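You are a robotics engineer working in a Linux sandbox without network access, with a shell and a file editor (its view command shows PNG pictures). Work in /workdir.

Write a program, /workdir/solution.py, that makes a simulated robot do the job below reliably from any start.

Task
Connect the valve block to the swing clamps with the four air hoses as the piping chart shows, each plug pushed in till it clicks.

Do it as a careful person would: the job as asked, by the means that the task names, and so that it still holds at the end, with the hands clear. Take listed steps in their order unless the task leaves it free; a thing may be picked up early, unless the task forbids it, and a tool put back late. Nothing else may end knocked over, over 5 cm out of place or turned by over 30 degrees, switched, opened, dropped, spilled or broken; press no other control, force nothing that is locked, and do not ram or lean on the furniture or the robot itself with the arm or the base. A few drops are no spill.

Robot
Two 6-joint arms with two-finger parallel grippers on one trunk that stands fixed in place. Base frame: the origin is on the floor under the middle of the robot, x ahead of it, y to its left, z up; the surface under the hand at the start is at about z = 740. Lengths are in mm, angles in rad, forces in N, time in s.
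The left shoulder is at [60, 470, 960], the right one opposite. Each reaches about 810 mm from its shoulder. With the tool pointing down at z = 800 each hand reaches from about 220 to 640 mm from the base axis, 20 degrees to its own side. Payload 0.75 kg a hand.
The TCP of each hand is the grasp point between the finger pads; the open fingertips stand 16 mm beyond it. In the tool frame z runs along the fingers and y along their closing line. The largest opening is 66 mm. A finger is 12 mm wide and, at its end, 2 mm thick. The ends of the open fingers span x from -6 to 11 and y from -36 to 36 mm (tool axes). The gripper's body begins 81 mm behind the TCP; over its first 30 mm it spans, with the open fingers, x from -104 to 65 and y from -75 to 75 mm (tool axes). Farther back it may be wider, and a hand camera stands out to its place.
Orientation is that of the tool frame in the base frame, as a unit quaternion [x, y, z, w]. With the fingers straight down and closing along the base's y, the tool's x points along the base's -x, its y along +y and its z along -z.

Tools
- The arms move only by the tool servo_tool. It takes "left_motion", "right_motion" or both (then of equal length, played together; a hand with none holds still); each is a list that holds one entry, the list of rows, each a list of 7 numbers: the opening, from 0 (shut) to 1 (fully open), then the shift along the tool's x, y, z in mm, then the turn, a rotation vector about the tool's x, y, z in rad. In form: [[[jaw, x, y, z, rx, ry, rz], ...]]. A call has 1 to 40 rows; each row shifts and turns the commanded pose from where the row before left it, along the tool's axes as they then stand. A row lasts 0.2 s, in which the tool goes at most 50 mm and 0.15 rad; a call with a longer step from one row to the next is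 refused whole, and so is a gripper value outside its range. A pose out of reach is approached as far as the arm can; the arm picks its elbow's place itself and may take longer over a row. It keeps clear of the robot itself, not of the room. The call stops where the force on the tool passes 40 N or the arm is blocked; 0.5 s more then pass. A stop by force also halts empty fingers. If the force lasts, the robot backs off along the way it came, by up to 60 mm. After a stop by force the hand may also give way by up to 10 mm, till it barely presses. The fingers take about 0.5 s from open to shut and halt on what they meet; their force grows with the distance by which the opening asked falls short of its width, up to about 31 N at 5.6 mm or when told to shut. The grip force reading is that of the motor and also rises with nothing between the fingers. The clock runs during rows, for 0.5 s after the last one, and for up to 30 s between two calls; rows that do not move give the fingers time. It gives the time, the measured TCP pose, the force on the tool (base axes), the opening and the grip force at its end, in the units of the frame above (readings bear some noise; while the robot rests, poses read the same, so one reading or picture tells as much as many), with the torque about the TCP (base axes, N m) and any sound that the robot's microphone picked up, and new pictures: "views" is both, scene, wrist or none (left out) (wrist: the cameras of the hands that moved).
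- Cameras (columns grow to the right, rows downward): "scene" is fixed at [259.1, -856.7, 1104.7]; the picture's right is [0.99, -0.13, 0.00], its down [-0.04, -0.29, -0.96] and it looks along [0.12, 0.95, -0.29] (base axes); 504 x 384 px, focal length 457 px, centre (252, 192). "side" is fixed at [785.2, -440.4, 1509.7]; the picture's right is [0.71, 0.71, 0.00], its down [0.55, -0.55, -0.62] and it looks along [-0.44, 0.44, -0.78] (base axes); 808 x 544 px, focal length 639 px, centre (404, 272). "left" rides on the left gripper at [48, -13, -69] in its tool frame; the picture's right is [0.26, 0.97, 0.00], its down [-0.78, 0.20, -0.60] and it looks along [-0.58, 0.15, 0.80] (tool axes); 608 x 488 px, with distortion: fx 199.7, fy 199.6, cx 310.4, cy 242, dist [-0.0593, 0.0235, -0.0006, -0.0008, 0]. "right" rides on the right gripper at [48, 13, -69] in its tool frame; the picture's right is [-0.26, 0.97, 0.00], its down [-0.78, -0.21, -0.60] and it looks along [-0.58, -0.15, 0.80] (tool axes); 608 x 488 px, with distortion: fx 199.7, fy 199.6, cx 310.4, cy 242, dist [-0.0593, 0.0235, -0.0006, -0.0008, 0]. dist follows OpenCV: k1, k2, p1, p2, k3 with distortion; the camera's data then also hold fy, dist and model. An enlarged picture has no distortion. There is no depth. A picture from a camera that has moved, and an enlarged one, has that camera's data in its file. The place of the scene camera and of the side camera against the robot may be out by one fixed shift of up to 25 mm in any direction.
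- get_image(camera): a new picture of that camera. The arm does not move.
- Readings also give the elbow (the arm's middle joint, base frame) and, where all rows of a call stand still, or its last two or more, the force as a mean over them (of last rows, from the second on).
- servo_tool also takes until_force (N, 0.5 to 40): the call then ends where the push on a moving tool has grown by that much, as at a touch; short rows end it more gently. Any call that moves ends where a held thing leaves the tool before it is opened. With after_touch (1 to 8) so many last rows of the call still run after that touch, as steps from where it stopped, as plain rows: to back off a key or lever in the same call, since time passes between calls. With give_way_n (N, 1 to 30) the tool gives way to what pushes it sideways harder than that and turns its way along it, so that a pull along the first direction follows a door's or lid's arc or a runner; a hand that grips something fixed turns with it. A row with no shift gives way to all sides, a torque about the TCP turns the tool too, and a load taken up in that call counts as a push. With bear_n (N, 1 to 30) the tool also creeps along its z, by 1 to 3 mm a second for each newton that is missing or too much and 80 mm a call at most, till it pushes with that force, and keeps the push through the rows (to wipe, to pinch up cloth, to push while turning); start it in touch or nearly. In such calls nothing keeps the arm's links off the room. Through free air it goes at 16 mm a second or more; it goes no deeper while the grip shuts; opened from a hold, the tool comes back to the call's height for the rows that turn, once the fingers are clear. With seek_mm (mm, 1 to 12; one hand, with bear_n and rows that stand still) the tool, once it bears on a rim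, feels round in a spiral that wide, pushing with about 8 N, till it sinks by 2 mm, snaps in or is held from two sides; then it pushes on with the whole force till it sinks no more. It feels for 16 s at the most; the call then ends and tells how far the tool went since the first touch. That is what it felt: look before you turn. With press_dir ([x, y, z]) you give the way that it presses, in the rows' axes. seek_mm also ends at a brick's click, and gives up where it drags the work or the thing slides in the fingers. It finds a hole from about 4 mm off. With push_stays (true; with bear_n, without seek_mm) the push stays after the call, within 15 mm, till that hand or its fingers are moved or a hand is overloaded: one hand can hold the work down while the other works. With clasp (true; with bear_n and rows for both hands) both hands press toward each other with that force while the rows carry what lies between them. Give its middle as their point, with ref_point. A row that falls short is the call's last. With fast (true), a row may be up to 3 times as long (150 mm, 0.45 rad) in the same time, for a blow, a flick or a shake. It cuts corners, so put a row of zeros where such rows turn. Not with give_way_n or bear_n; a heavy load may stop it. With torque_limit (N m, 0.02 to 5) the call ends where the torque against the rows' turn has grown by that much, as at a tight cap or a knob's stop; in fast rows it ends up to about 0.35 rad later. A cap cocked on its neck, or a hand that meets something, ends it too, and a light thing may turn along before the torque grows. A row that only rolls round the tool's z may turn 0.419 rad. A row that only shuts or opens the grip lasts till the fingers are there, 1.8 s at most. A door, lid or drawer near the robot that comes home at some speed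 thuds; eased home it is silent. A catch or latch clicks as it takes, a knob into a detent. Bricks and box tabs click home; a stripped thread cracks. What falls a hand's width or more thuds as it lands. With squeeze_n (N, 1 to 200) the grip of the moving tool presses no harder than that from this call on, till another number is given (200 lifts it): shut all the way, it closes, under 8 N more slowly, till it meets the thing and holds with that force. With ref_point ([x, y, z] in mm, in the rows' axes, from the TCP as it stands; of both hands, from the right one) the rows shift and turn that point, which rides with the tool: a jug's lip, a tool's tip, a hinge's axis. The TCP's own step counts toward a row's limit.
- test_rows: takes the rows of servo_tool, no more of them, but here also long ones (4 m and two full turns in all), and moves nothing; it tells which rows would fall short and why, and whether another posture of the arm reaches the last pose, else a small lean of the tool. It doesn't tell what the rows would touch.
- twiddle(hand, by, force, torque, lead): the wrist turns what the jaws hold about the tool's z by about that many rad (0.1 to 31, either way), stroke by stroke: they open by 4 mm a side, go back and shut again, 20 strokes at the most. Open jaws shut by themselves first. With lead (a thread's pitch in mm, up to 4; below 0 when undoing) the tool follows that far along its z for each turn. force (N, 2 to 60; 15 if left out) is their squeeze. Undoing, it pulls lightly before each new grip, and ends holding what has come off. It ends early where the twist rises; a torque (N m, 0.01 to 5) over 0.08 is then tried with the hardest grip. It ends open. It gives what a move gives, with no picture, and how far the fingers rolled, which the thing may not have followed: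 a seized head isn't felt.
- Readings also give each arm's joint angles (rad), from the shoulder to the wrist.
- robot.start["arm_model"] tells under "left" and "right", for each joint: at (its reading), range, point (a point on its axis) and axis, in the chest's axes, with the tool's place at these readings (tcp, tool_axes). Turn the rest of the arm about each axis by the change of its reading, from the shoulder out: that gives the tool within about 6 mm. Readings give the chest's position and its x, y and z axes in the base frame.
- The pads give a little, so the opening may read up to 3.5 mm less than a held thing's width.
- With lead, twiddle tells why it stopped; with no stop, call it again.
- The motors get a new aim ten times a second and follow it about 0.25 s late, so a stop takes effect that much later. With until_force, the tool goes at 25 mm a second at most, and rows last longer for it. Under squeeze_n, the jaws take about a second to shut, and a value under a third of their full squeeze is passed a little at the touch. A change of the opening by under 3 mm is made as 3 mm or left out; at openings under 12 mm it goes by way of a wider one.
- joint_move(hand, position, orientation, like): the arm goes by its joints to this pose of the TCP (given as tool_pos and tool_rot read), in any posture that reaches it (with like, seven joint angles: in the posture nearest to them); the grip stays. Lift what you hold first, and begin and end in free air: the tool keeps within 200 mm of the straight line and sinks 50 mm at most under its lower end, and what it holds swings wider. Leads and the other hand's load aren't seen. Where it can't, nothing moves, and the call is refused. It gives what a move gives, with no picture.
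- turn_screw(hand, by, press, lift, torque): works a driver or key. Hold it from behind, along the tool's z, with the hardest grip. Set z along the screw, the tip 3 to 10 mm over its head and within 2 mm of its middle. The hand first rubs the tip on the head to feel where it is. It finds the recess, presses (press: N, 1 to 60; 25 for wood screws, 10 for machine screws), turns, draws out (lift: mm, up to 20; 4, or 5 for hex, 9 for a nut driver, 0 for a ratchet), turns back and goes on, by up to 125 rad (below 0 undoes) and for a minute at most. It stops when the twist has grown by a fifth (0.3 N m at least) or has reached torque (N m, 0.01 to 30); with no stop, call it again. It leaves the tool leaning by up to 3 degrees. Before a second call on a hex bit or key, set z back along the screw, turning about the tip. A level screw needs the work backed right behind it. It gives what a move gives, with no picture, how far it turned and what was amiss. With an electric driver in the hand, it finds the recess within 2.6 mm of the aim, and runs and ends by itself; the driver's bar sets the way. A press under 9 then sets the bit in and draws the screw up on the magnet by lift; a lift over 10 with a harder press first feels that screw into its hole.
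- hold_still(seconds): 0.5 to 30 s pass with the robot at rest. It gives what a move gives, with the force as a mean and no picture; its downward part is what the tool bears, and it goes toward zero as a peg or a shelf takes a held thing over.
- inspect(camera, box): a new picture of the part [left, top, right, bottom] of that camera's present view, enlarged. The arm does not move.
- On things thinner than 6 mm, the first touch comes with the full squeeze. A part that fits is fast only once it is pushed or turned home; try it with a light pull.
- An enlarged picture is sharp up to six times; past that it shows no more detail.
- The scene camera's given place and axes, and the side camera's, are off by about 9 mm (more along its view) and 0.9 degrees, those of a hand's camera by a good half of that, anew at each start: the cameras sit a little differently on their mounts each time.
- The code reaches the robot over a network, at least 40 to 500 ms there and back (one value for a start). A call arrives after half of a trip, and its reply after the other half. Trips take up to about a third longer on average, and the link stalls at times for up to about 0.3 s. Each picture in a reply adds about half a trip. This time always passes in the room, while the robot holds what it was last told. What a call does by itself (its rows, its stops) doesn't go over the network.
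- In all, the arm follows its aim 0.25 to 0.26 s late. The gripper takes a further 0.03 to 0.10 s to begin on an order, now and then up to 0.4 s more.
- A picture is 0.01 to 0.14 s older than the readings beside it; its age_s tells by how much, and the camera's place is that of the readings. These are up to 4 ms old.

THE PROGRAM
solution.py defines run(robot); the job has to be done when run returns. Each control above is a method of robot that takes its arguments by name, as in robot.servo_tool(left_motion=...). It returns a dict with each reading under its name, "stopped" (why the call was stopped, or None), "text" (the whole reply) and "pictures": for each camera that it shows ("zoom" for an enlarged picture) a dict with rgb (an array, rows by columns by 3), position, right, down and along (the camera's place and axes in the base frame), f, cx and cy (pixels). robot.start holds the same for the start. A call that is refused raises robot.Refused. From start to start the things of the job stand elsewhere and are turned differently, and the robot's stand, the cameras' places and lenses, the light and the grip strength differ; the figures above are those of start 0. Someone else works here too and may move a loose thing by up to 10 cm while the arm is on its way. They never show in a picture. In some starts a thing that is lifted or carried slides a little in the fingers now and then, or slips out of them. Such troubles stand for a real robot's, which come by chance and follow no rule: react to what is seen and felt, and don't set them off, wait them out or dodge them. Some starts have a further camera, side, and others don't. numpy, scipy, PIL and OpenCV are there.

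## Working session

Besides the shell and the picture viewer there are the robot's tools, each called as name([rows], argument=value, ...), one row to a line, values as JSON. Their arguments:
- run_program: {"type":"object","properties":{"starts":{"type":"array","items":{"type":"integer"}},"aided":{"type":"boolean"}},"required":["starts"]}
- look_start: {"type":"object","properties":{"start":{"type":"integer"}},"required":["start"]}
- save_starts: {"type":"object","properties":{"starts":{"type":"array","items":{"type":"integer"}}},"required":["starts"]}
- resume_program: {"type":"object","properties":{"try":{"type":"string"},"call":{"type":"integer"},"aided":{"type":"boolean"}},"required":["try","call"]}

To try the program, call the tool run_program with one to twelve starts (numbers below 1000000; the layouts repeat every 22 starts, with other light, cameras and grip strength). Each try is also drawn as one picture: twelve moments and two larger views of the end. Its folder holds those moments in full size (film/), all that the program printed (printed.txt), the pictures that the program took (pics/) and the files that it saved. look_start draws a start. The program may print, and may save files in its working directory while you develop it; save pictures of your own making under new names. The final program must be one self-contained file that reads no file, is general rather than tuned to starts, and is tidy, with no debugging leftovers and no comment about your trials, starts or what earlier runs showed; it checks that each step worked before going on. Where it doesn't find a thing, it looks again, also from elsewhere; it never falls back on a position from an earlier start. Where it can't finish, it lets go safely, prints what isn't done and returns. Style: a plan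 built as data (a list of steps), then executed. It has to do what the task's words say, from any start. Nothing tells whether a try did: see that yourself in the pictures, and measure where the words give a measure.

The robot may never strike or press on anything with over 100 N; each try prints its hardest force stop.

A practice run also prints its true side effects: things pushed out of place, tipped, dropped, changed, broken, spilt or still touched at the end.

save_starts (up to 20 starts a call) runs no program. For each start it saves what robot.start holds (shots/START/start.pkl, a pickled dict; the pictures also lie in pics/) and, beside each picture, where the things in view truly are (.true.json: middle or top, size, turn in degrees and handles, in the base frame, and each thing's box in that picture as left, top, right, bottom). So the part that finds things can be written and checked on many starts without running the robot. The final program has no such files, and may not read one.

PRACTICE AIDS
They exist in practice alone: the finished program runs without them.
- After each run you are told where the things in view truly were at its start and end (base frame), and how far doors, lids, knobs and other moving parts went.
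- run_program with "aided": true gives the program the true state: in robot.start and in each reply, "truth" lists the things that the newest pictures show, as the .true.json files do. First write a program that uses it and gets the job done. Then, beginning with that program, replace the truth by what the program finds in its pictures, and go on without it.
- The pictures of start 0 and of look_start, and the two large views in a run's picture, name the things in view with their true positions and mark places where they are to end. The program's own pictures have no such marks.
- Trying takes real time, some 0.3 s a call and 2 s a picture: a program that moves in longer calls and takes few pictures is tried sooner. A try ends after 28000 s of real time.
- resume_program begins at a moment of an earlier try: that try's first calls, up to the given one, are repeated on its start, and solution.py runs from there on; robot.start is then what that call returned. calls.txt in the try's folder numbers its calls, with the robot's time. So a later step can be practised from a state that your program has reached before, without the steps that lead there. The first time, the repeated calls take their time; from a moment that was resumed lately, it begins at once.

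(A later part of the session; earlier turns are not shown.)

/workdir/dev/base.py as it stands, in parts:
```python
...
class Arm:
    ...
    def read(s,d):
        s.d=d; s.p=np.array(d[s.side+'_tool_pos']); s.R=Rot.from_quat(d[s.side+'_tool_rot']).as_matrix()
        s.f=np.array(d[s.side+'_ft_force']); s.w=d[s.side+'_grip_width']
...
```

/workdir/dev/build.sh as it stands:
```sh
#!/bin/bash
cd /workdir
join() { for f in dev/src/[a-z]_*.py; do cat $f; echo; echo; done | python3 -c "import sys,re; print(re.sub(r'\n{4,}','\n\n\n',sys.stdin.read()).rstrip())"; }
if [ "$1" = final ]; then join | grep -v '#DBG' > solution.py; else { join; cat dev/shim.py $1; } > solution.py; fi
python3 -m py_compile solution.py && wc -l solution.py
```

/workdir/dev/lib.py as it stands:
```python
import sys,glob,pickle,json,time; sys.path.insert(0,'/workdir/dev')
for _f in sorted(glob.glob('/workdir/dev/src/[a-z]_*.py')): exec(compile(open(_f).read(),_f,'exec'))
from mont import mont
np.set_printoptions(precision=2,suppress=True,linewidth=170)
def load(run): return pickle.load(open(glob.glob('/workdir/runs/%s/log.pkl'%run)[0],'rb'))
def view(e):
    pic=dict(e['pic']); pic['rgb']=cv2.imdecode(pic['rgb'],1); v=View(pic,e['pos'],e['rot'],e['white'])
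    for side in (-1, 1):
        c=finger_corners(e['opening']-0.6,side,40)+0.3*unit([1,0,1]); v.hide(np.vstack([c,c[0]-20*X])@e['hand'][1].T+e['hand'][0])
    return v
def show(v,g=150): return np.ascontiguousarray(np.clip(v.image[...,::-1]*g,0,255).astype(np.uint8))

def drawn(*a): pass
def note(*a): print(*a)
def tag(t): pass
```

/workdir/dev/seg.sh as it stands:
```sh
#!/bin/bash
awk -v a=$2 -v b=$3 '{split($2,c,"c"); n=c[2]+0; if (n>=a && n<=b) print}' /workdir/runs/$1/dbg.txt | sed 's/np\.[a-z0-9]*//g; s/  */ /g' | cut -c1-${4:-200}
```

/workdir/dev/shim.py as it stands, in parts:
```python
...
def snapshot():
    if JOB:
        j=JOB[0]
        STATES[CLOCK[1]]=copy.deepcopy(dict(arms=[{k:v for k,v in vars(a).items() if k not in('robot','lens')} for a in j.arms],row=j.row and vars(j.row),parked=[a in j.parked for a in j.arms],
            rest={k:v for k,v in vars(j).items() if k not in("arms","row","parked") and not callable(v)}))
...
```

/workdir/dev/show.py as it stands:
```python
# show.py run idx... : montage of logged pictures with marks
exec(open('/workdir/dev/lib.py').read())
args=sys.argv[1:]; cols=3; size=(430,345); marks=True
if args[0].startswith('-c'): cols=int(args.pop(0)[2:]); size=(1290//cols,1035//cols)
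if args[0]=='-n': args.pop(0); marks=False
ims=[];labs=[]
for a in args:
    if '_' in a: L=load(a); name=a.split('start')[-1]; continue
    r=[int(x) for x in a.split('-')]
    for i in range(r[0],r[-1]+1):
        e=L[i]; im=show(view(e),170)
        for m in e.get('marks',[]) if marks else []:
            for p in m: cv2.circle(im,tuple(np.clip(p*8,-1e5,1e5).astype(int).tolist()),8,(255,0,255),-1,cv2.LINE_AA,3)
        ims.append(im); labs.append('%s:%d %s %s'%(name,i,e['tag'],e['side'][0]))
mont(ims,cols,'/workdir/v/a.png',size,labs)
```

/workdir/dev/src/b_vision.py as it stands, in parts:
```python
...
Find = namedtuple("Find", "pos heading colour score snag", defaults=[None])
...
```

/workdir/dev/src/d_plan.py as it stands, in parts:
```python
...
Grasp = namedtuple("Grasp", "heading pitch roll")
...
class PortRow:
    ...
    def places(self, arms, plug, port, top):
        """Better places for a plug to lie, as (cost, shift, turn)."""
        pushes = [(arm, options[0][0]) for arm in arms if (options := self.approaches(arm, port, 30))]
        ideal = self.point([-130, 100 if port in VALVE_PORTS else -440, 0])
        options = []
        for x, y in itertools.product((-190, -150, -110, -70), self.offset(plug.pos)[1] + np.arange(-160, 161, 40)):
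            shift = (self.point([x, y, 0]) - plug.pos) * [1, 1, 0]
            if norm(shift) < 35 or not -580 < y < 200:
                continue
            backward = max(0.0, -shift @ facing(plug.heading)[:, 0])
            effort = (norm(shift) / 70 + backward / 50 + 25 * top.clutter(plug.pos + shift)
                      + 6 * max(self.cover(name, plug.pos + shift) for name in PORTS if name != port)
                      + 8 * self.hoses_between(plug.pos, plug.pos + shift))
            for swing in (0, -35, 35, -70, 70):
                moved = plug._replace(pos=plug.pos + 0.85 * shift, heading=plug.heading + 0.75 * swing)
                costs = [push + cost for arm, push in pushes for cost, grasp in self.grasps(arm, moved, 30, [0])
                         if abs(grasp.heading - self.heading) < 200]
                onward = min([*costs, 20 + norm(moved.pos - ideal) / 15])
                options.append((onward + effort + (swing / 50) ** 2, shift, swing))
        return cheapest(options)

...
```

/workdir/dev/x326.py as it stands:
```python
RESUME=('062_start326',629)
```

```bash
cd /workdir; python3 - <<'EOF'
s=open('dev/shim.py').read()
s=s.replace("row=j.row and vars(j.row),","row=j.row and {k:v for k,v in vars(j.row).items() if k!='tried'},")
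open('dev/shim.py','w').write(s)
EOF
rm -rf dev/src_063; cp -r dev/src dev/src_063
for r in 304 326 260 256 104; do echo "== $r"; grep "=====\|SETBACK\|stage\|transfer\|choose\|!! s" runs/063_start$r/dbg.txt | grep -v "===== started" | sed 's/np\.[a-z0-9]*//g; s/  */ /g; s/Grasp(heading=//; s/pitch=//; s/roll=//; s/Find(pos=array(//; s/heading=//; s/colour=//; s/score=\(.\{4\}\)[0-9]*/\1/' | cut -c1-170; done
```

```text
== 304
[60 c58 p15] ===== secure A
[60 c60 p15] stage right 3.4 -100, 40, 0) [ 250.5, -344.3, 747. ]), -100, 'blue', 0.87, snag=None) [ 296.6 -382.4 745.5 -100. 40. 0. ]
[89 c82 p21] choose [('3', None, -0.01), ('1', None, 0.47), ('2', None, -0.6), ('4', 'blue', 1.2)]
[89 c82 p21] ===== 2 blue
[89 c84 p21] transfer left 3.4 72, 30, 0) [344.5, 96.3, 747. ]), 72, 'blue', 0.84, snag=None) [480.6 -58.7 780.8 -1.3 30. -20. ]
[151 c124 p31] choose [('3', None, -0.01), ('1', None, 0.48), ('4', None, 0.0)]
[151 c124 p31] ===== 4 green
[151 c126 p31] stage left 6.4 264, 20, 0) [336.5, -34.2, 747. ]), 84, 'green', 0.78, snag=None) [388.8 45.4 745.5 194. 20. 0. ]
[193 c151 p37] transfer right 0.1 40, 30, 0) [388.5, 46. , 747. ]), 40, 'green', 0.80, snag=None) [ 478.8 -137.2 780.6 -1.3 30. 0. ]
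[249 c191 p47] choose [('3', None, -0.01), ('1', None, -0.3)]
[249 c191 p47] ===== 1 red
[249 c193 p47] transfer left 7.5 76, 20, -10) [524.5, 149.9, 747. ]), 76, 'red', 0.94, snag=None) [481.5 -18. 780.6 -1.3 20. -10. ]
[313 c234 p57] choose [('3', None, -0.02)]
[313 c234 p57] ===== 3 yellow
[313 c236 p57] stage left 5.6 268, 20, 0) [432.5, 140.6, 747. ]), 88, 'yellow', 0.99, snag=None) [389.1 62.5 745.5 198. 20. 0. ]
[356 c261 p63] transfer right 0.6 44, 30, 0) [388.5, 66.4, 747. ]), 44, 'yellow', 0.95, snag=None) [479.7 -97.2 780.6 -1.3 30. 0. ]
[429 c312 p75] choose [('D', None, 0.07), ('C', None, 1.86), ('A', None, 0.0), ('B', None, 0.0)]
[429 c312 p75] ===== A blue
[429 c314 p75] transfer right 2.4 -68, 30, -10) [ 296.5, -389.7, 747. ]), -68, 'blue', 0.82, snag=None) [ 476.2 -249.9 780.6 -1.3 30. -10. ]
[482 c355 p85] choose [('D', None, -0.26), ('C', None, 2.0), ('B', 'yellow', 1.2)]
[482 c355 p85] ===== D yellow
[482 c357 p85] transfer right 2.8 -48, 30, 0) [ 428.5, -348.9, 747. ]), -48, 'yellow', 0.98, snag=None) [ 472.8 -402. 781.6 -1.3 30. -40. ]
[500 c370 p89] !! stopped in row 6 (right hand): the held thing left the tool; the commanded pose is now the measured one None
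[500 c370 p89] SETBACK connect a clamp port the right arm did not get through: stopped in row 6 (right hand): the held thing left the tool; the commanded pose is now the 
[509 c380 p91] choose [('D', None, 0.24), ('C', None, 2.0), ('B', None, 0.0)]
[509 c380 p91] ===== B red
[509 c382 p91] transfer right 1.5 -40, 30, 0) [ 390.5, -320. , 747. ]), -40, 'red', 0.78, snag=None) [ 475.3 -289.9 780.6 -1.3 30. -10. ]
[588 c444 p104] choose [('D', None, -0.02), ('C', None, 1.0)]
[588 c444 p104] ===== D yellow
[588 c446 p104] transfer right 2.8 -36, 25, 0) [ 426.5, -346.3, 747. ]), -36, 'yellow', 0.99, snag=None) [ 472.8 -400.6 780.8 -1.3 25. -20. ]
[666 c509 p117] choose [('C', None, 0.0)]
[666 c509 p117] ===== C green
[666 c511 p117] transfer right 4.0 -56, 30, -10) [ 324.5, -398.1, 747. ]), -56, 'green', 0.90, snag=None) [ 473.7 -360.6 780.8 -1.3 30. -20. ]
== 326
[64 c58 p15] ===== secure A
[64 c60 p15] stage right 3.8 -100, 40, 0) [ 255.4, -346.2, 747. ]), -100, 'blue', 0.82, snag=None) [ 297.8 -383.8 745.5 -100. 40. 0. ]
[99 c85 p21] choose [('3', None, -0.02), ('1', None, 0.56), ('2', None, -0.6), ('4', 'blue', 1.2)]
[99 c85 p21] ===== 2 blue
[99 c87 p21] transfer left 3.2 72, 30, 0) [339.4, 95.1, 747. ]), 72, 'blue', 0.86, snag=None) [478. -56.7 780.7 -0.6 30. -20. ]
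[164 c127 p31] choose [('3', None, -0.02), ('1', None, 0.45), ('4', None, 0.0)]
[164 c127 p31] ===== 4 green
[164 c129 p31] stage left 6.0 268, 20, 0) [333.4, -32.7, 747. ]), 88, 'green', 0.78, snag=None) [385. 47.7 745.5 198. 20. 0. ]
[208 c154 p37] transfer right 0.1 40, 30, 0) [379.4, 48. , 747. ]), 40, 'green', 0.83, snag=None) [ 477.1 -135.2 780.4 -0.6 30. 0. ]
[265 c193 p47] choose [('3', None, -0.02), ('1', None, -0.3)]
[265 c193 p47] ===== 1 red
[265 c195 p47] transfer left 5.5 72, 25, -10) [519.4, 152.1, 747. ]), 72, 'red', 0.99, snag=None) [478.4 -16. 780.5 -0.6 25. -10. ]
[344 c242 p58] choose [('3', None, -0.02)]
[344 c242 p58] ===== 3 yellow
[344 c244 p58] stage left 5.5 88, 20, 0) [427.4, 142.4, 747. ]), 88, 'yellow', 0.99, snag=None) [379.4 62. 745.5 18. 20. 0. ]
[379 c269 p64] transfer right 0.1 44, 30, 0) [383.4, 73.6, 747. ]), 44, 'yellow', 0.97, snag=None) [477.5 -95.2 780.4 -0.6 30. 0. ]
[461 c326 p78] choose [('D', None, -0.3), ('A', None, 0.0), ('C', None, 2.0), ('B', 'yellow', 1.2)]
[461 c326 p78] ===== D yellow
[461 c328 p78] transfer right 2.7 -48, 25, 0) [ 429.4, -350.4, 747. ]), -48, 'yellow', 0.97, snag=None) [ 474.2 -398.7 780.7 -0.6 25. -20. ]
[545 c392 p92] choose [('A', None, 0.0), ('C', None, 1.0), ('B', None, 0.0)]
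[545 c392 p92] ===== A blue
[545 c394 p92] transfer right 3.6 -64, 30, -10) [ 297.4, -398.9, 747. ]), -64, 'blue', 0.91, snag=None) [ 475.8 -248. 780.5 -0.6 30. -10. ]
[605 c439 p103] choose [('C', None, 1.0), ('B', None, 0.0)]
[605 c439 p103] ===== B red
[605 c441 p103] transfer right 1.5 -48, 30, 0) [ 411.4, -377.8, 747. ]), -48, 'red', 0.91, snag=None) [ 475.4 -288. 780.5 -0.6 30. -10. ]
[714 c523 p117] SETBACK check a b B
[714 c523 p117] SETBACK connect a clamp port the plug is not home in port B
[751 c552 p122] choose [('C', None, 0.0)]
[751 c552 p122] ===== C green
[751 c554 p122] transfer right 4.2 -52, 30, -10) [ 329.4, -397.8, 747. ]), -52, 'green', 0.88, snag=None) [ 474.6 -358.7 780.7 -0.6 30. -20. ]
[811 c601 p134] SETBACK check a b D
== 260
[83 c62 p15] ===== secure A
[83 c64 p15] stage right 4.1 -102, 20, 0) [ 260. , -317.4, 743. ]), 78, 'blue', 0.98, snag=None) [ 301.3 -315.3 741.5 -102. 20. 0. ]
[119 c85 p20] choose [('3', None, -0.02), ('2', None, -0.6), ('1', None, 0.52), ('4', 'blue', 1.2)]
[119 c85 p20] ===== 2 blue
[119 c87 p20] transfer left 3.2 76, 30, 0) [353. , 118.3, 747. ]), 76, 'blue', 0.95, snag=None) [479.1 -60.9 779.9 -1.3 30. -20. ]
[196 c129 p30] choose [('3', None, -0.03), ('1', None, 0.54), ('4', None, 0.0)]
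[196 c129 p30] ===== 4 green
[196 c131 p30] stage left 5.8 268, 20, 0) [337. , -36.3, 747. ]), 88, 'green', 0.81, snag=None) [387.2 43.6 745.5 198. 20. 0. ]
[246 c156 p36] transfer right 0.0 36, 30, 0) [385. , 43.8, 747. ]), 36, 'green', 0.83, snag=None) [ 477.4 -139.3 779.6 -1.3 30. 0. ]
[349 c218 p49] choose [('3', None, -0.02), ('1', None, -0.3)]
[349 c218 p49] ===== 1 red
[349 c220 p49] transfer left 6.5 72, 25, -10) [525. , 147.4, 747. ]), 72, 'red', 0.97, snag=None) [480. -20.1 779.7 -1.3 25. -10. ]
[423 c260 p59] choose [('3', None, -0.02)]
[423 c260 p59] ===== 3 yellow
[423 c262 p59] stage left 5.5 268, 20, 0) [431. , 138.1, 747. ]), 88, 'yellow', 0.98, snag=None) [348.4 100.9 745.5 198. 20. 0. ]
[474 c287 p65] transfer right 0.4 48, 30, 0) [351. , 104.3, 747. ]), 48, 'yellow', 0.94, snag=None) [478.2 -99.3 779.6 -1.3 30. 0. ]
[559 c335 p76] choose [('D', None, 0.51), ('B', None, 1.0), ('C', None, 0.72), ('A', 'green', 1.2)]
[559 c335 p76] ===== D yellow
[559 c337 p76] transfer right 2.8 -52, 25, 0) [ 423. , -314.2, 747. ]), -52, 'yellow', 0.99, snag=None) [ 471.6 -402.8 779.9 -1.3 25. -20. ]
[655 c401 p90] choose [('A', None, -0.03), ('C', None, 1.0), ('B', 'yellow', 0.0)]
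[655 c401 p90] ===== A blue
[655 c403 p90] transfer right 5.4 -72, 35, -10) [ 283. , -427.2, 747. ]), -72, 'blue', 0.90, snag=None) [ 474.9 -252.1 779.7 -1.3 35. -10. ]
[723 c444 p100] choose [('C', None, 1.0), ('B', 'yellow', 0.0)]
[723 c444 p100] ===== B red
[723 c446 p100] transfer right 1.7 -44, 30, 0) [ 397. , -374.4, 747. ]), -44, 'red', 0.69, snag='yellow') [ 474. -292.1 779.7 -1.3 30. -10. ]
[820 c503 p112] choose [('C', None, 0.0)]
[820 c503 p112] ===== C green
[820 c505 p112] transfer right 4.0 -56, 30, -10) [ 323. , -400.3, 747. ]), -56, 'green', 0.80, snag=None) [ 472.5 -362.8 779.9 -1.3 30. -20. ]
== 256
[94 c70 p17] choose [('3', None, 0.0), ('1', None, 0.46), ('4', None, 0.0), ('2', None, -0.7)]
[94 c70 p17] ===== 2 blue
[94 c72 p17] stage left 5.7 88, 0, 0) [307.6, 25.7, 747. ]), 88, 'blue', 0.82, snag=None) [381.4 23.7 745.5 18. 0. 0. ]
[134 c97 p23] transfer right 0.7 40, 25, 0) [387.6, 29.4, 747. ]), 40, 'blue', 0.86, snag=None) [520. -63.7 779.8 -0.8 25. 0. ]
[206 c138 p33] choose [('3', None, 0.0), ('1', None, 0.43), ('4', None, 0.0)]
[206 c138 p33] ===== 4 green
[206 c140 p33] stage left 5.6 276, 20, 0) [379.6, -25.6, 747. ]), 96, 'green', 0.81, snag=None) [348. 96.3 745.5 206. 20. 0. ]
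[253 c164 p39] stage left 3.6 52, 20, 0) [347.6, 95.6, 747. ]), 52, 'green', 0.81, snag=None) [381.8 54.2 745.5 17. 20. 0. ]
[292 c189 p45] transfer right 0.0 32, 30, 0) [383.6, 62.6, 747. ]), 32, 'green', 0.77, snag=None) [ 518.8 -143.7 779.8 -0.8 30. 0. ]
[378 c238 p56] choose [('3', None, 0.0), ('1', None, 0.0)]
[378 c238 p56] ===== 3 yellow
[378 c240 p56] stage left 3.6 276, 20, 0) [419.6, 70.8, 747. ]), 96, 'yellow', 0.99, snag=None) [347.7 73.2 745.5 206. 20. 0. ]
[424 c264 p62] stage left 2.5 56, 20, 0) [347.6, 80.1, 747. ]), 56, 'yellow', 0.94, snag=None) [381.7 38.4 745.5 21. 20. 0. ]
[462 c289 p68] transfer right 0.1 36, 30, 0) [387.6, 57.9, 747. ]), 36, 'yellow', 0.95, snag=None) [ 519.4 -103.7 779.8 -0.8 30. 0. ]
[532 c330 p78] choose [('1', None, 0.0)]
[532 c330 p78] ===== 1 red
[532 c332 p78] transfer left 5.1 96, 25, 0) [433.6, 150. , 747. ]), 96, 'red', 0.95, snag=None) [520.5 -25.2 780.1 -0.8 25. -20. ]
[617 c378 p89] choose [('D', 'red', 2.55), ('B', None, -0.24), ('A', None, -0.29), ('C', None, 2.0)]
[617 c378 p89] ===== A blue
[617 c380 p89] transfer right 1.3 -76, 35, 0) [ 317.6, -414. , 747. ]), -76, 'blue', 0.88, snag=None) [ 517.1 -256.4 779.9 -0.8 35. -10. ]
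[680 c419 p99] choose [('D', 'red', 2.42), ('B', None, -0.29), ('C', None, 1.99)]
[680 c419 p99] ===== B red
[680 c421 p99] transfer right 1.5 -48, 35, 0) [ 493.6, -361.3, 747. ]), -48, 'red', 0.93, snag=None) [ 516.5 -296.4 779.9 -0.8 35. -10. ]
[772 c482 p112] choose [('D', None, 0.86), ('C', None, 1.0)]
[772 c482 p112] ===== clear C for D
[772 c484 p112] stage right 4.9 -36, 20, 0) [ 407.6, -332.6, 747. ]), -36, 'green', 0.79, snag=None) [ 416.2 -449.9 745.5 -71. 20. 0. ]
[805 c505 p118] choose [('C', None, 0.98), ('D', None, 0.0)]
[805 c505 p118] ===== D yellow
[805 c507 p118] transfer right 0.8 -32, 30, 0) [ 451.6, -337. , 747. ]), -32, 'yellow', 0.92, snag=None) [ 514.9 -407.2 780.1 -0.8 30. -20. ]
[867 c547 p128] choose [('C', None, 0.0)]
[867 c547 p128] ===== C green
[867 c549 p128] transfer right 0.7 -52, 30, 0) [ 415.6, -451.9, 747. ]), -52, 'green', 0.90, snag=None) [ 515.5 -367.2 780.1 -0.8 30. -20. ]
== 104
[86 c61 p16] ===== secure A
[86 c63 p16] stage right 6.3 -96, 40, 0) [ 264. , -402.9, 743. ]), 84, 'blue', 0.99, snag=None) [ 332.6 -408.5 741.5 -131. 40. 0. ]
[108 c73 p19] !! stopped in row 1 (right hand): the force on the tool passed its limit at 40 N (the readings are from after the stop); the commanded pose is now the measu
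[131 c86 p21] choose [('3', None, -0.3), ('1', None, 1.0), ('4', None, -0.21), ('2', None, 0.03)]
[131 c86 p21] ===== 4 green
[131 c88 p21] stage left 8.9 264, 20, 14) [470. , -3.2, 747. ]), 84, 'green', 0.84, snag=None) [351. 37.3 745.5 194. 20. 14. ]
[187 c114 p27] transfer right 0.0 36, 30, 0) [350., 46., 747.]), 36, 'green', 0.76, snag='red') [ 484.9 -136.7 780.7 -0. 30. 0. ]
[262 c155 p37] choose [('3', None, -0.3), ('1', None, 0.0), ('2', None, -0.0)]
[262 c155 p37] ===== 3 yellow
[262 c157 p37] stage left 10.0 260, 0, 14) [512. , 72.7, 747. ]), 80, 'yellow', 0.98, snag=None) [431.1 33. 745.5 190. 0. 14. ]
[317 c182 p43] transfer right 0.6 40, 30, 0) [428. , 38.9, 747. ]), 40, 'yellow', 0.98, snag=None) [485. -96.7 780.7 -0. 30. 0. ]
[393 c223 p53] choose [('1', None, 0.0), ('2', None, -0.0)]
[393 c223 p53] ===== 2 blue
[393 c225 p53] stage left 5.3 276, 20, 0) [298. , 12.2, 747. ]), 96, 'blue', 0.91, snag=None) [350.8 133.5 745.5 206. 20. 0. ]
[448 c251 p59] transfer right 1.9 40, 35, 0) [350. , 132.7, 747. ]), 40, 'blue', 0.86, snag=None) [485. -56.7 780.7 -0. 35. 0. ]
[525 c292 p69] choose [('1', None, 0.0)]
[525 c292 p69] ===== 1 red
[525 c294 p69] transfer left 2.6 72, 25, 0) [386. , 101.5, 747. ]), 72, 'red', 0.92, snag=None) [485. -17.4 780.8 -0. 25. -10. ]
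[613 c340 p80] choose [('B', None, -0.07), ('A', None, -0.33), ('C', None, 0.73), ('D', None, 0.8)]
[613 c340 p80] ===== A blue
[613 c342 p80] transfer right 2.3 -56, 25, -10) [ 286. , -316.7, 747. ]), -56, 'blue', 0.71, snag=None) [ 484.9 -248.7 780.7 -0. 25. 0. ]
[684 c382 p90] choose [('B', None, -0.07), ('C', None, 0.82), ('D', None, 0.79)]
[684 c382 p90] ===== B red
[684 c384 p90] transfer right 1.5 -32, 30, 0) [ 442. , -327.5, 747. ]), -32, 'red', 0.94, snag=None) [ 484.8 -289.4 780.8 -0. 30. -10. ]
[753 c424 p100] choose [('C', None, 0.0), ('D', None, 0.0)]
[753 c424 p100] ===== C green
[753 c426 p100] transfer right 1.0 -76, 30, 0) [ 394. , -449.6, 747. ]), -76, 'green', 0.88, snag=None) [ 484.8 -360.2 781. -0. 30. -20. ]
[836 c473 p111] choose [('D', None, 0.0)]
[836 c473 p111] ===== D yellow
[836 c475 p111] transfer right 3.4 -64, 20, 0) [ 418. , -448.7, 747. ]), -64, 'yellow', 0.99, snag=None) [ 484.8 -399.4 780.8 -0. 20. -10. ]
```

```bash
cd /workdir; dev/seg.sh 063_start104 63 80 220 | grep -v holds; echo "RESUME=('062_start326',636)" > dev/x326.py; dev/build.sh dev/x326.py; grep -n "^ *636\b" runs/062_start326/calls.txt | cut -c1-200
```

```text
[86 c63 p16] stage right 6.3 Grasp(heading=-96, pitch=40, roll=0) Find(pos=array([ 264. , -402.9, 743. ]), heading=84, colour='blue', score=0.99994475, snag=None) [ 332.6 -408.5 741.5 -131. 40. 0. ]
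[97 c67 p17] hose 70.0 [ 264. -402.9 743. ] [(array([ 270. , -411.9]), 0.99), (array([ 271. , -396.9]), 0.97), (array([ 272. , -388.9]), 0.89), (array([ 270. , -420.9]), 0.78)]
[100 c69 p18] hose 28.0 [ 271. -396.9 743. ] [(array([ 270. , -410.9]), 1.0), (array([ 272. , -378.9]), 0.99), (array([ 271. , -394.9]), 0.96), (array([ 270. , -419.9]), 0.84), (array([ 273. , -386.9]), 0.71), (array([ 2
[106 c71 p18] down [ 0.3 -1.2 5.8 -0.1 0.9 0.4]
[108 c73 p19] !! stopped in row 1 (right hand): the force on the tool passed its limit at 40 N (the readings are from after the stop); the commanded pose is now the measured one None
[110 c74 p19] spread [-1. -1.2 5.8 -0. 1. 0.3]
[114 c76 p19] width 3.6 [-0.5 -0.9 5.9 0.3 0.1 -0.3]
[117 c78 p20] dragged 3.6
1561 solution.py
636:636 888.3 s inspect
```

resume_program(try="062_start326", call=636)

```text
start 326: the program ran to its end; ended at 2004 s after 881 calls; force stops 8, the hardest at 54 N; side effects: none; picture: runs/064_start326/film.png
truly, at the start (base frame, mm): red air hose middle [447.0, -80.0, 746.0]; red hose plug middle [524.0, 153.0, 747.0], turned 165.0 degrees; red hose plug middle [392.0, -318.0, 747.0], turned -7.0 degrees; blue air hose middle [306.0, -112.0, 743.0]; blue hose plug middle [353.0, 128.0, 747.0], turned 13.0 degrees; blue hose plug middle [263.0, -354.0, 747.0], turned 38.0 degrees; yellow air hose middle [425.0, -101.0, 743.0]; yellow hose plug middle [431.0, 144.0, 747.0], turned 30.0 degrees; yellow hose plug middle [439.0, -345.0, 747.0], turned 152.0 degrees; green air hose middle [341.0, -277.0, 743.0]; green hose plug middle [338.0, -31.0, 747.0], turned 153.0 degrees; green hose plug middle [346.0, -522.0, 747.0], turned 155.0 degrees
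truly, at the end (base frame, mm): red air hose middle [378.0, -153.0, 758.0]; red hose plug middle [485.0, -15.0, 785.0], turned 90.0 degrees; red hose plug middle [485.0, -290.0, 785.0], turned 91.0 degrees; blue air hose middle [411.0, -193.0, 768.0]; blue hose plug middle [485.0, -55.0, 785.0], turned -90.0 degrees; blue hose plug middle [485.0, -250.0, 785.0], turned 84.0 degrees; yellow air hose middle [410.0, -256.0, 767.0]; yellow hose plug middle [485.0, -95.0, 784.0], turned -78.0 degrees; yellow hose plug middle [485.0, -400.0, 785.0], turned 93.0 degrees; green air hose middle [388.0, -274.0, 766.0]; green hose plug middle [485.0, -135.0, 785.0], turned -71.0 degrees; green hose plug middle [485.0, -360.0, 785.0], turned -93.0 degrees
connect a clamp port: the blue plug stays out of reach
connect a clamp port: the blue plug stays out of reach
connect a clamp port: the blue hose is no longer where it was
connect a clamp port: the blue hose is no longer where it was
connect a clamp port: the right arm did not get through: stopped in row 4 (right hand): the force on the tool passed its limit at 54 N (the readings are from after the stop); the commanded pose is now the measured one
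connect a clamp port: the right arm did not get through: stopped in row 3 (right hand): the force on the tool passed its limit at 52 N (the readings are from after the stop); the commanded pose is now the measured one
connect a clamp port: the blue plug stays out of reach
All four hoses are connected.
```

```bash
cd /workdir; cat > dev/story.sh <<'EOF'
#!/bin/bash
grep "=====\|SETBACK\|stage\|transfer\|choose\|!! s\|dragged" /workdir/runs/$1/dbg.txt | grep -v "===== started" | sed 's/np\.[a-z0-9]*//g; s/  */ /g; s/Grasp(heading=//; s/pitch=//; s/roll=//; s/Find(pos=array(//; s/heading=//; s/colour=//; s/score=\(.\{4\}\)[0-9]*/\1/' | cut -c1-${2:-170}
EOF
chmod +x dev/story.sh; dev/story.sh 064_start326
```

```text
[943 c693 p16] choose []
[943 c693 p16] ===== A blue
[948 c697 p16] stage right 6.3 -186, 0, 0) [297.2, -85.4, 743. ]), 174, 'blue', 0.96, snag=None) [ 442.7 -207.4 741.5 -186. 0. 0. ]
[969 c709 p20] dragged 0.0
[1008 c743 p28] stage right 6.6 -180, 0, 0) [ 269.2, -149.9, 743. ]), 0, 'blue', 0.98, snag=None) [ 454. -192.1 741.5 -180. 0. 0. ]
[1029 c755 p32] dragged 0.8
[1069 c789 p40] stage right 6.6 -168, 0, 0) [ 266.2, -170.4, 743. ]), 12, 'blue', 0.93, snag=None) [ 449.7 -211.9 741.5 -168. 0. 0. ]
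[1089 c801 p44] dragged 1.2
[1122 c831 p52] SETBACK connect a clamp port the blue plug stays out of reach
[1152 c861 p60] choose []
[1152 c861 p60] ===== A blue
[1157 c865 p60] stage right 13.1 -168, 0, 0) [ 290.2, -180.1, 743. ]), 12, 'blue', 0.94, snag=None) [ 476. -181.6 741.5 -168. 0. 0. ]
[1178 c877 p64] dragged 0.4
[1217 c911 p72] stage right 12.1 -18, 20, 0) [ 364.2, -193. , 743. ]), 162, 'blue', 0.98, snag=None) [ 349.6 -151.9 741.5 -18. 20. 0. ]
[1235 c924 p76] dragged 0.0
[1272 c958 p84] stage right 13.3 -144, 0, 0) [ 424.2, -190.4, 743. ]), 36, 'blue', 0.96, snag=None) [ 411. -148.5 741.5 -144. 0. 0. ]
[1294 c973 p88] dragged 0.0
[1327 c1003 p96] SETBACK connect a clamp port the blue plug stays out of reach
[1357 c1033 p104] choose []
[1357 c1033 p104] ===== A blue
[1362 c1037 p104] stage right 5.4 -6, 20, 0) [ 359.2, -156.9, 743. ]), 174, 'blue', 0.98, snag=None) [ 429.8 -197.5 741.5 -6. 20. 0. ]
[1382 c1050 p108] dragged 0.4
[1418 c1084 p116] stage right 6.9 -174, 0, 0) [ 384.2, -161. , 743. ]), 6, 'blue', 0.96, snag=None) [ 429.3 -188. 741.5 -139. 0. 0. ]
[1425 c1088 p117] SETBACK connect a clamp port the blue hose is no longer where it was
[1457 c1117 p125] choose []
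[1457 c1117 p125] ===== A blue
[1463 c1121 p125] stage right 6.2 -18, 20, 0) [ 339.2, -155.9, 743. ]), 162, 'blue', 0.90, snag=None) [ 400.8 -195.7 741.5 -18. 20. 0. ]
[1469 c1125 p126] SETBACK connect a clamp port the blue hose is no longer where it was
[1498 c1154 p134] choose []
[1498 c1154 p134] ===== A blue
[1504 c1158 p134] stage right 7.8 -204, 0, 0) [ 308.2, -165.5, 743. ]), 156, 'blue', 0.89, snag=None) [ 379.4 -207.5 741.5 -204. 0. 0. ]
[1524 c1170 p138] dragged 0.0
[1564 c1204 p146] stage right 8.7 -36, 20, 0) [ 342.2, -182.6, 743. ]), 144, 'blue', 0.70, snag=None) [ 394.1 -221.5 741.5 -36. 20. 0. ]
[1583 c1217 p150] dragged 0.0
[1592 c1223 p150] !! stopped in row 4 (right hand): the force on the tool passed its limit at 54 N (the readings are from after the stop); the commanded pose is now the m
[1592 c1223 p150] SETBACK connect a clamp port the right arm did not get through: stopped in row 4 (right hand): the force on the tool passed its limit at 54 N (the readi
[1594 c1225 p150] !! stopped in row 2 (right hand): the force on the tool passed its limit at 40 N (the readings are from after the stop); the commanded pose is now the m
[1596 c1227 p150] !! stopped in row 3 (right hand): the force on the tool passed its limit at 52 N (the readings are from after the stop); the commanded pose is now the m
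[1596 c1227 p150] SETBACK connect a clamp port the right arm did not get through: stopped in row 3 (right hand): the force on the tool passed its limit at 52 N (the readi
[1622 c1255 p158] choose []
[1622 c1255 p158] ===== A blue
[1627 c1259 p158] stage right 8.0 -168, 0, 0) [ 267.2, -196.5, 743. ]), 12, 'blue', 0.95, snag=None) [ 450.9 -198. 741.5 -168. 0. 0. ]
[1647 c1271 p162] dragged 0.4
[1686 c1305 p170] stage right 9.4 -180, 0, 0) [ 287.2, -200.4, 743. ]), 0, 'blue', 1.0, snag=None) [ 469.9 -202.5 741.5 -180. 0. 0. ]
[1706 c1317 p174] dragged 0.0
[1734 c1338 p179] stage right 9.9 -216, 20, 0) [ 234.2, -198. , 747. ]), 144, 'blue', 0.91, snag=None) [ 301.2 -358.8 745.5 -181. 20. 0. ]
[1762 c1352 p184] dragged 14.4
[1774 c1359 p185] SETBACK connect a clamp port the blue plug stays out of reach
[1779 c1364 p186] choose [('A', None, 0.0)]
[1779 c1364 p186] ===== A blue
[1779 c1366 p186] transfer right 0.2 -164, 30, 0) [ 288.2, -359.1, 747. ]), -164, 'blue', 0.80, snag=None) [ 476.5 -248.8 780.5 -0.7 30. -10. ]
[1879 c1435 p200] SETBACK check a b 2
[1913 c1459 p203] !! stopped in row 3 (right hand): the force on the tool passed its limit at 40 N (the readings are from after the stop); the commanded pose is now the m
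[1944 c1479 p206] SETBACK check a b 3
```

```bash
cd /workdir; python3 dev/show.py -c5 -n 064_start326 20 23 32 35 44 47 64 76 88 108 111 138 150 153 162 165 174 177 185 200; dev/seg.sh 064_start326 1217 1230 250;  dev/seg.sh 064_start326 1420 1530 150 | grep -v steer
```

```text
[1583 c1217 p150] dragged 0.0
[1592 c1223 p150] !! stopped in row 4 (right hand): the force on the tool passed its limit at 54 N (the readings are from after the stop); the commanded pose is now the measured one None
[1592 c1223 p150] SETBACK connect a clamp port the right arm did not get through: stopped in row 4 (right hand): the force on the tool passed its limit at 54 N (the readings are from after the stop); the commanded pose is now the measured one
[1594 c1225 p150] !! stopped in row 2 (right hand): the force on the tool passed its limit at 40 N (the readings are from after the stop); the commanded pose is now the measured one None
[1596 c1227 p150] !! stopped in row 3 (right hand): the force on the tool passed its limit at 52 N (the readings are from after the stop); the commanded pose is now the measured one None
[1596 c1227 p150] SETBACK connect a clamp port the right arm did not get through: stopped in row 3 (right hand): the force on the tool passed its limit at 52 N (the readings are from after the stop); the commanded pose is now the measured one
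[1862 c1422 p197] pull 0.4
[1862 c1423 p198] DONE A
[1871 c1430 p199] plugged {'A': [0.5], 'B': [-0.25], 'C': [-0.25], 'D': [-0.25]}
[1879 c1435 p200] plugged {'1': [0.0], '2': [4.0], '3': [-0.5], '4': [-0.25]}
[1879 c1435 p200] SETBACK check a b 2
[1879 c1435 p200] ===== started 2
[1884 c1439 p200] press right 0.1 Grasp(heading=-0.6719301080600213, pitch=30.0, roll=0.0) Find(pos=array([459.2, -55.8, 785. ]), heading=-0.671930108
[1891 c1443 p201] behind [-3.5 3.9 1.3] share 0.85
[1893 c1445 p202] behind [ 0.1 -0.6 -0.8] share 0.80
[1895 c1447 p203] behind [-0.2 -0.4 -0.6] share 0.84
[1899 c1449 p203] width 9.6
[1900 c1450 p203] push (10, 0, -1, 0, 0)
[1902 c1451 p203] push (18, 0, -1, 0, 0)
[1903 c1452 p203] push (22, 0, -1, 0, 0)
[1905 c1453 p203] push (22, 0, 4, 0, 0)
[1906 c1454 p203] push (22, 0, 0, 0, 3)
[1908 c1455 p203] push (22, 0, 0, 0, -3)
[1909 c1456 p203] push (22, 0, 6, 0, 0)
[1910 c1457 p203] push (22, 0, -3, 0, 0)
[1912 c1458 p203] push (22, 0, 0, 3, 0)
[1913 c1459 p203] !! stopped in row 3 (right hand): the force on the tool passed its limit at 40 N (the readings are from after the stop); the command
[1913 c1459 p203] push (22, 0, 0, -3, 0)
[1927 c1468 p204] plugged {'2': [-0.25]}
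[1936 c1474 p205] plugged {'A': [0.5], 'B': [-0.25], 'C': [-0.25], 'D': [-0.25]}
[1944 c1479 p206] plugged {'1': [0.25], '2': [-0.25], '3': [1.75], '4': [-0.5]}
[1944 c1479 p206] SETBACK check a b 3
[1944 c1479 p206] ===== started 3
[1948 c1483 p206] press right 0.0 Grasp(heading=-0.6719301080600213, pitch=25.0, roll=0.0) Find(pos=array([458.8, -95.8, 785. ]), heading=-0.671930108
[1957 c1487 p207] behind [-0.9 3.2 0.2] share 0.87
[1958 c1489 p208] behind [-0.2 -0.2 0.2] share 0.92
[1960 c1491 p209] behind [ 0. -0. 0.9] share 0.83
[1964 c1493 p209] width 9.6
[1966 c1494 p209] push (10, 0, -1, 0, 0)
[1967 c1495 p209] push (18, 0, -1, 0, 0)
[1982 c1504 p210] plugged {'3': [-0.75]}
[1991 c1510 p211] plugged {'A': [0.5], 'B': [0.0], 'C': [-0.25], 'D': [-0.5]}
[1999 c1515 p212] plugged {'1': [0.0], '2': [-0.25], '3': [-0.75], '4': [-0.75]}
[2003 c1517 p212] cpu 61.011001633 wall 3611.5306375026703
```

View /workdir/v/a.png

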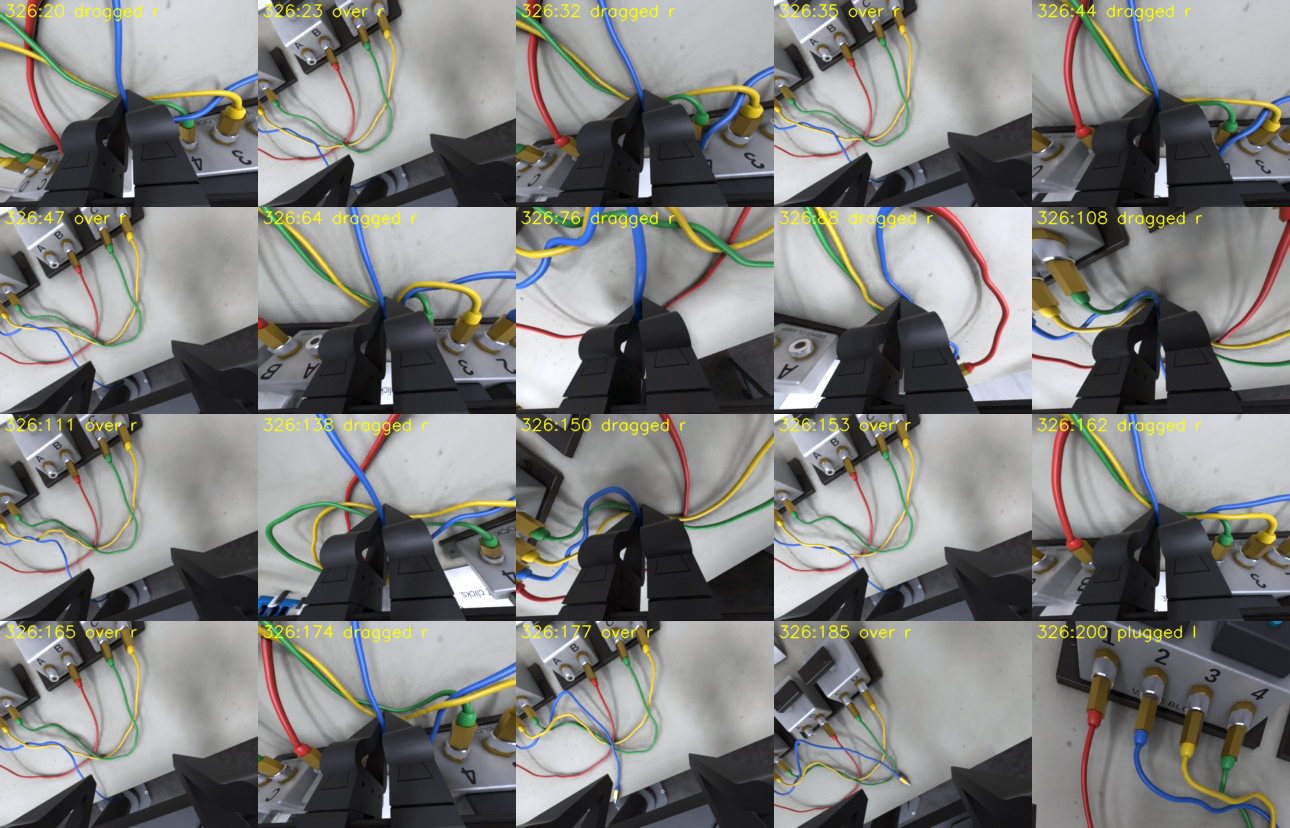

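```bash
cd /workdir; dev/build.sh final; cp solution.py dev/sol_065.py; rm -rf dev/src_065; cp -r dev/src dev/src_065; awk 'length>120' solution.py; grep -n "note(\|tag(\|drawn(view\|DBG\|open(\|pickle\|start[0-9 ]" solution.py | head; python3 -m pyflakes solution.py 2>&1 | head; grep -n "#" solution.py | cut -c1-150
```

```text
1464 solution.py
238:    if start is not None:
1193:        """Take an arm to the start of the first of these transfers that it can do; None if there is none."""
python3.13: No module named pyflakes
18:# The parts
20:PORT_HEIGHT, TABLE_EDGE = 45.0, -255.0  # the table's front edge is given from the ports
25:BRASS_GLINT = (0.0, 0.06, 0.0, 0.0)  # how much of each colour a plug's own brass puts beside it in a picture
28:HOSE_SPAN = 400.0  # how far from its port the other end of a hose may be taken
29:CHART_BAR, CHART_RING = 5.65, 0.44  # length of a coloured bar and radius of a ring, in row spacings
30:# What stands round the ports, as boxes measured from port 1: plates, bodies, their tops, chart, table
35:# The hands
42:SWING_TORQUE = 8200.0  # N mm; a little more and the robot takes the arm to be blocked
43:STAND = np.array([176.0, np.inf, 852.0])  # the robot's own stand reaches up to this corner
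51:# ---------------------------------------------------------------- geometry
127:# ---------------------------------------------------------------- pictures
175:# An outline is an array with a row for each sample of an edge: its point, its tangent, the
176:# outward direction, the change of colour outward (zeros: any change) and a weight.
359:# Of a plug, pos is its hexagon's middle, and snag the colour of another hose that lies against it
496:# ---------------------------------------------------------------- the arms
683:# ---------------------------------------------------------------- where the hands can go
685:# The hand's hull from the fingertip point: sections through the fingers, then its body, camera and wrist
691:HOLD = np.array([-3.0, 0.0, -4.5])  # the fingertip point, from the middle of a held plug's hexagon
693:HALF_IN = 9.5  # how deep a nipple goes before the latch resists
694:BOOT = 15.0  # how far behind the usual hold the fingers close on the hose's boot
695:# The way that a hose tends to take from its port, with y toward the middle of the row
724:        self.tried = []  # the holds that hands have gone for to move a plug
895:# ---------------------------------------------------------------- plugging in
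898:HOSE_WIDTHS = (-1.0, 7.5)  # a hose may sink right into the pads; the next look shows whether it came along
901:# Under a steady push the plug is rocked free: by forces along y and z, and by tilts toward y and z
1011:# ---------------------------------------------------------------- the job
1013:# Stances to look from. Those for the ports are given for the left arm, from the middle of its four ports.
1024:# Openings for fingers that stand too high: they shove a plug's neighbour off, or close in on a hose
1026:SEATED, LATCHED = 1.6, 3.5  # the widest gap between port and plug: right home, and within the latch's play
1028:PATIENCE = 12  # a port is given up after so many setbacks
1038:        self.awkward = set()  # ports whose plug is to be moved by its hose first
1039:        self.cleared = set()  # ports whose plug has been moved out of another's way
1040:        self.started = set()  # ports whose plug is in, but not right home
1041:        self.slack = set()  # ports whose plug has clicked, but was then drawn out by the latch's play
1042:        self.checked = set()  # ports seen to be right since anything was last touched
1044:    # ---- getting about
1110:    # ---- looking round
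1190:    # ---- handling plugs and hoses
```

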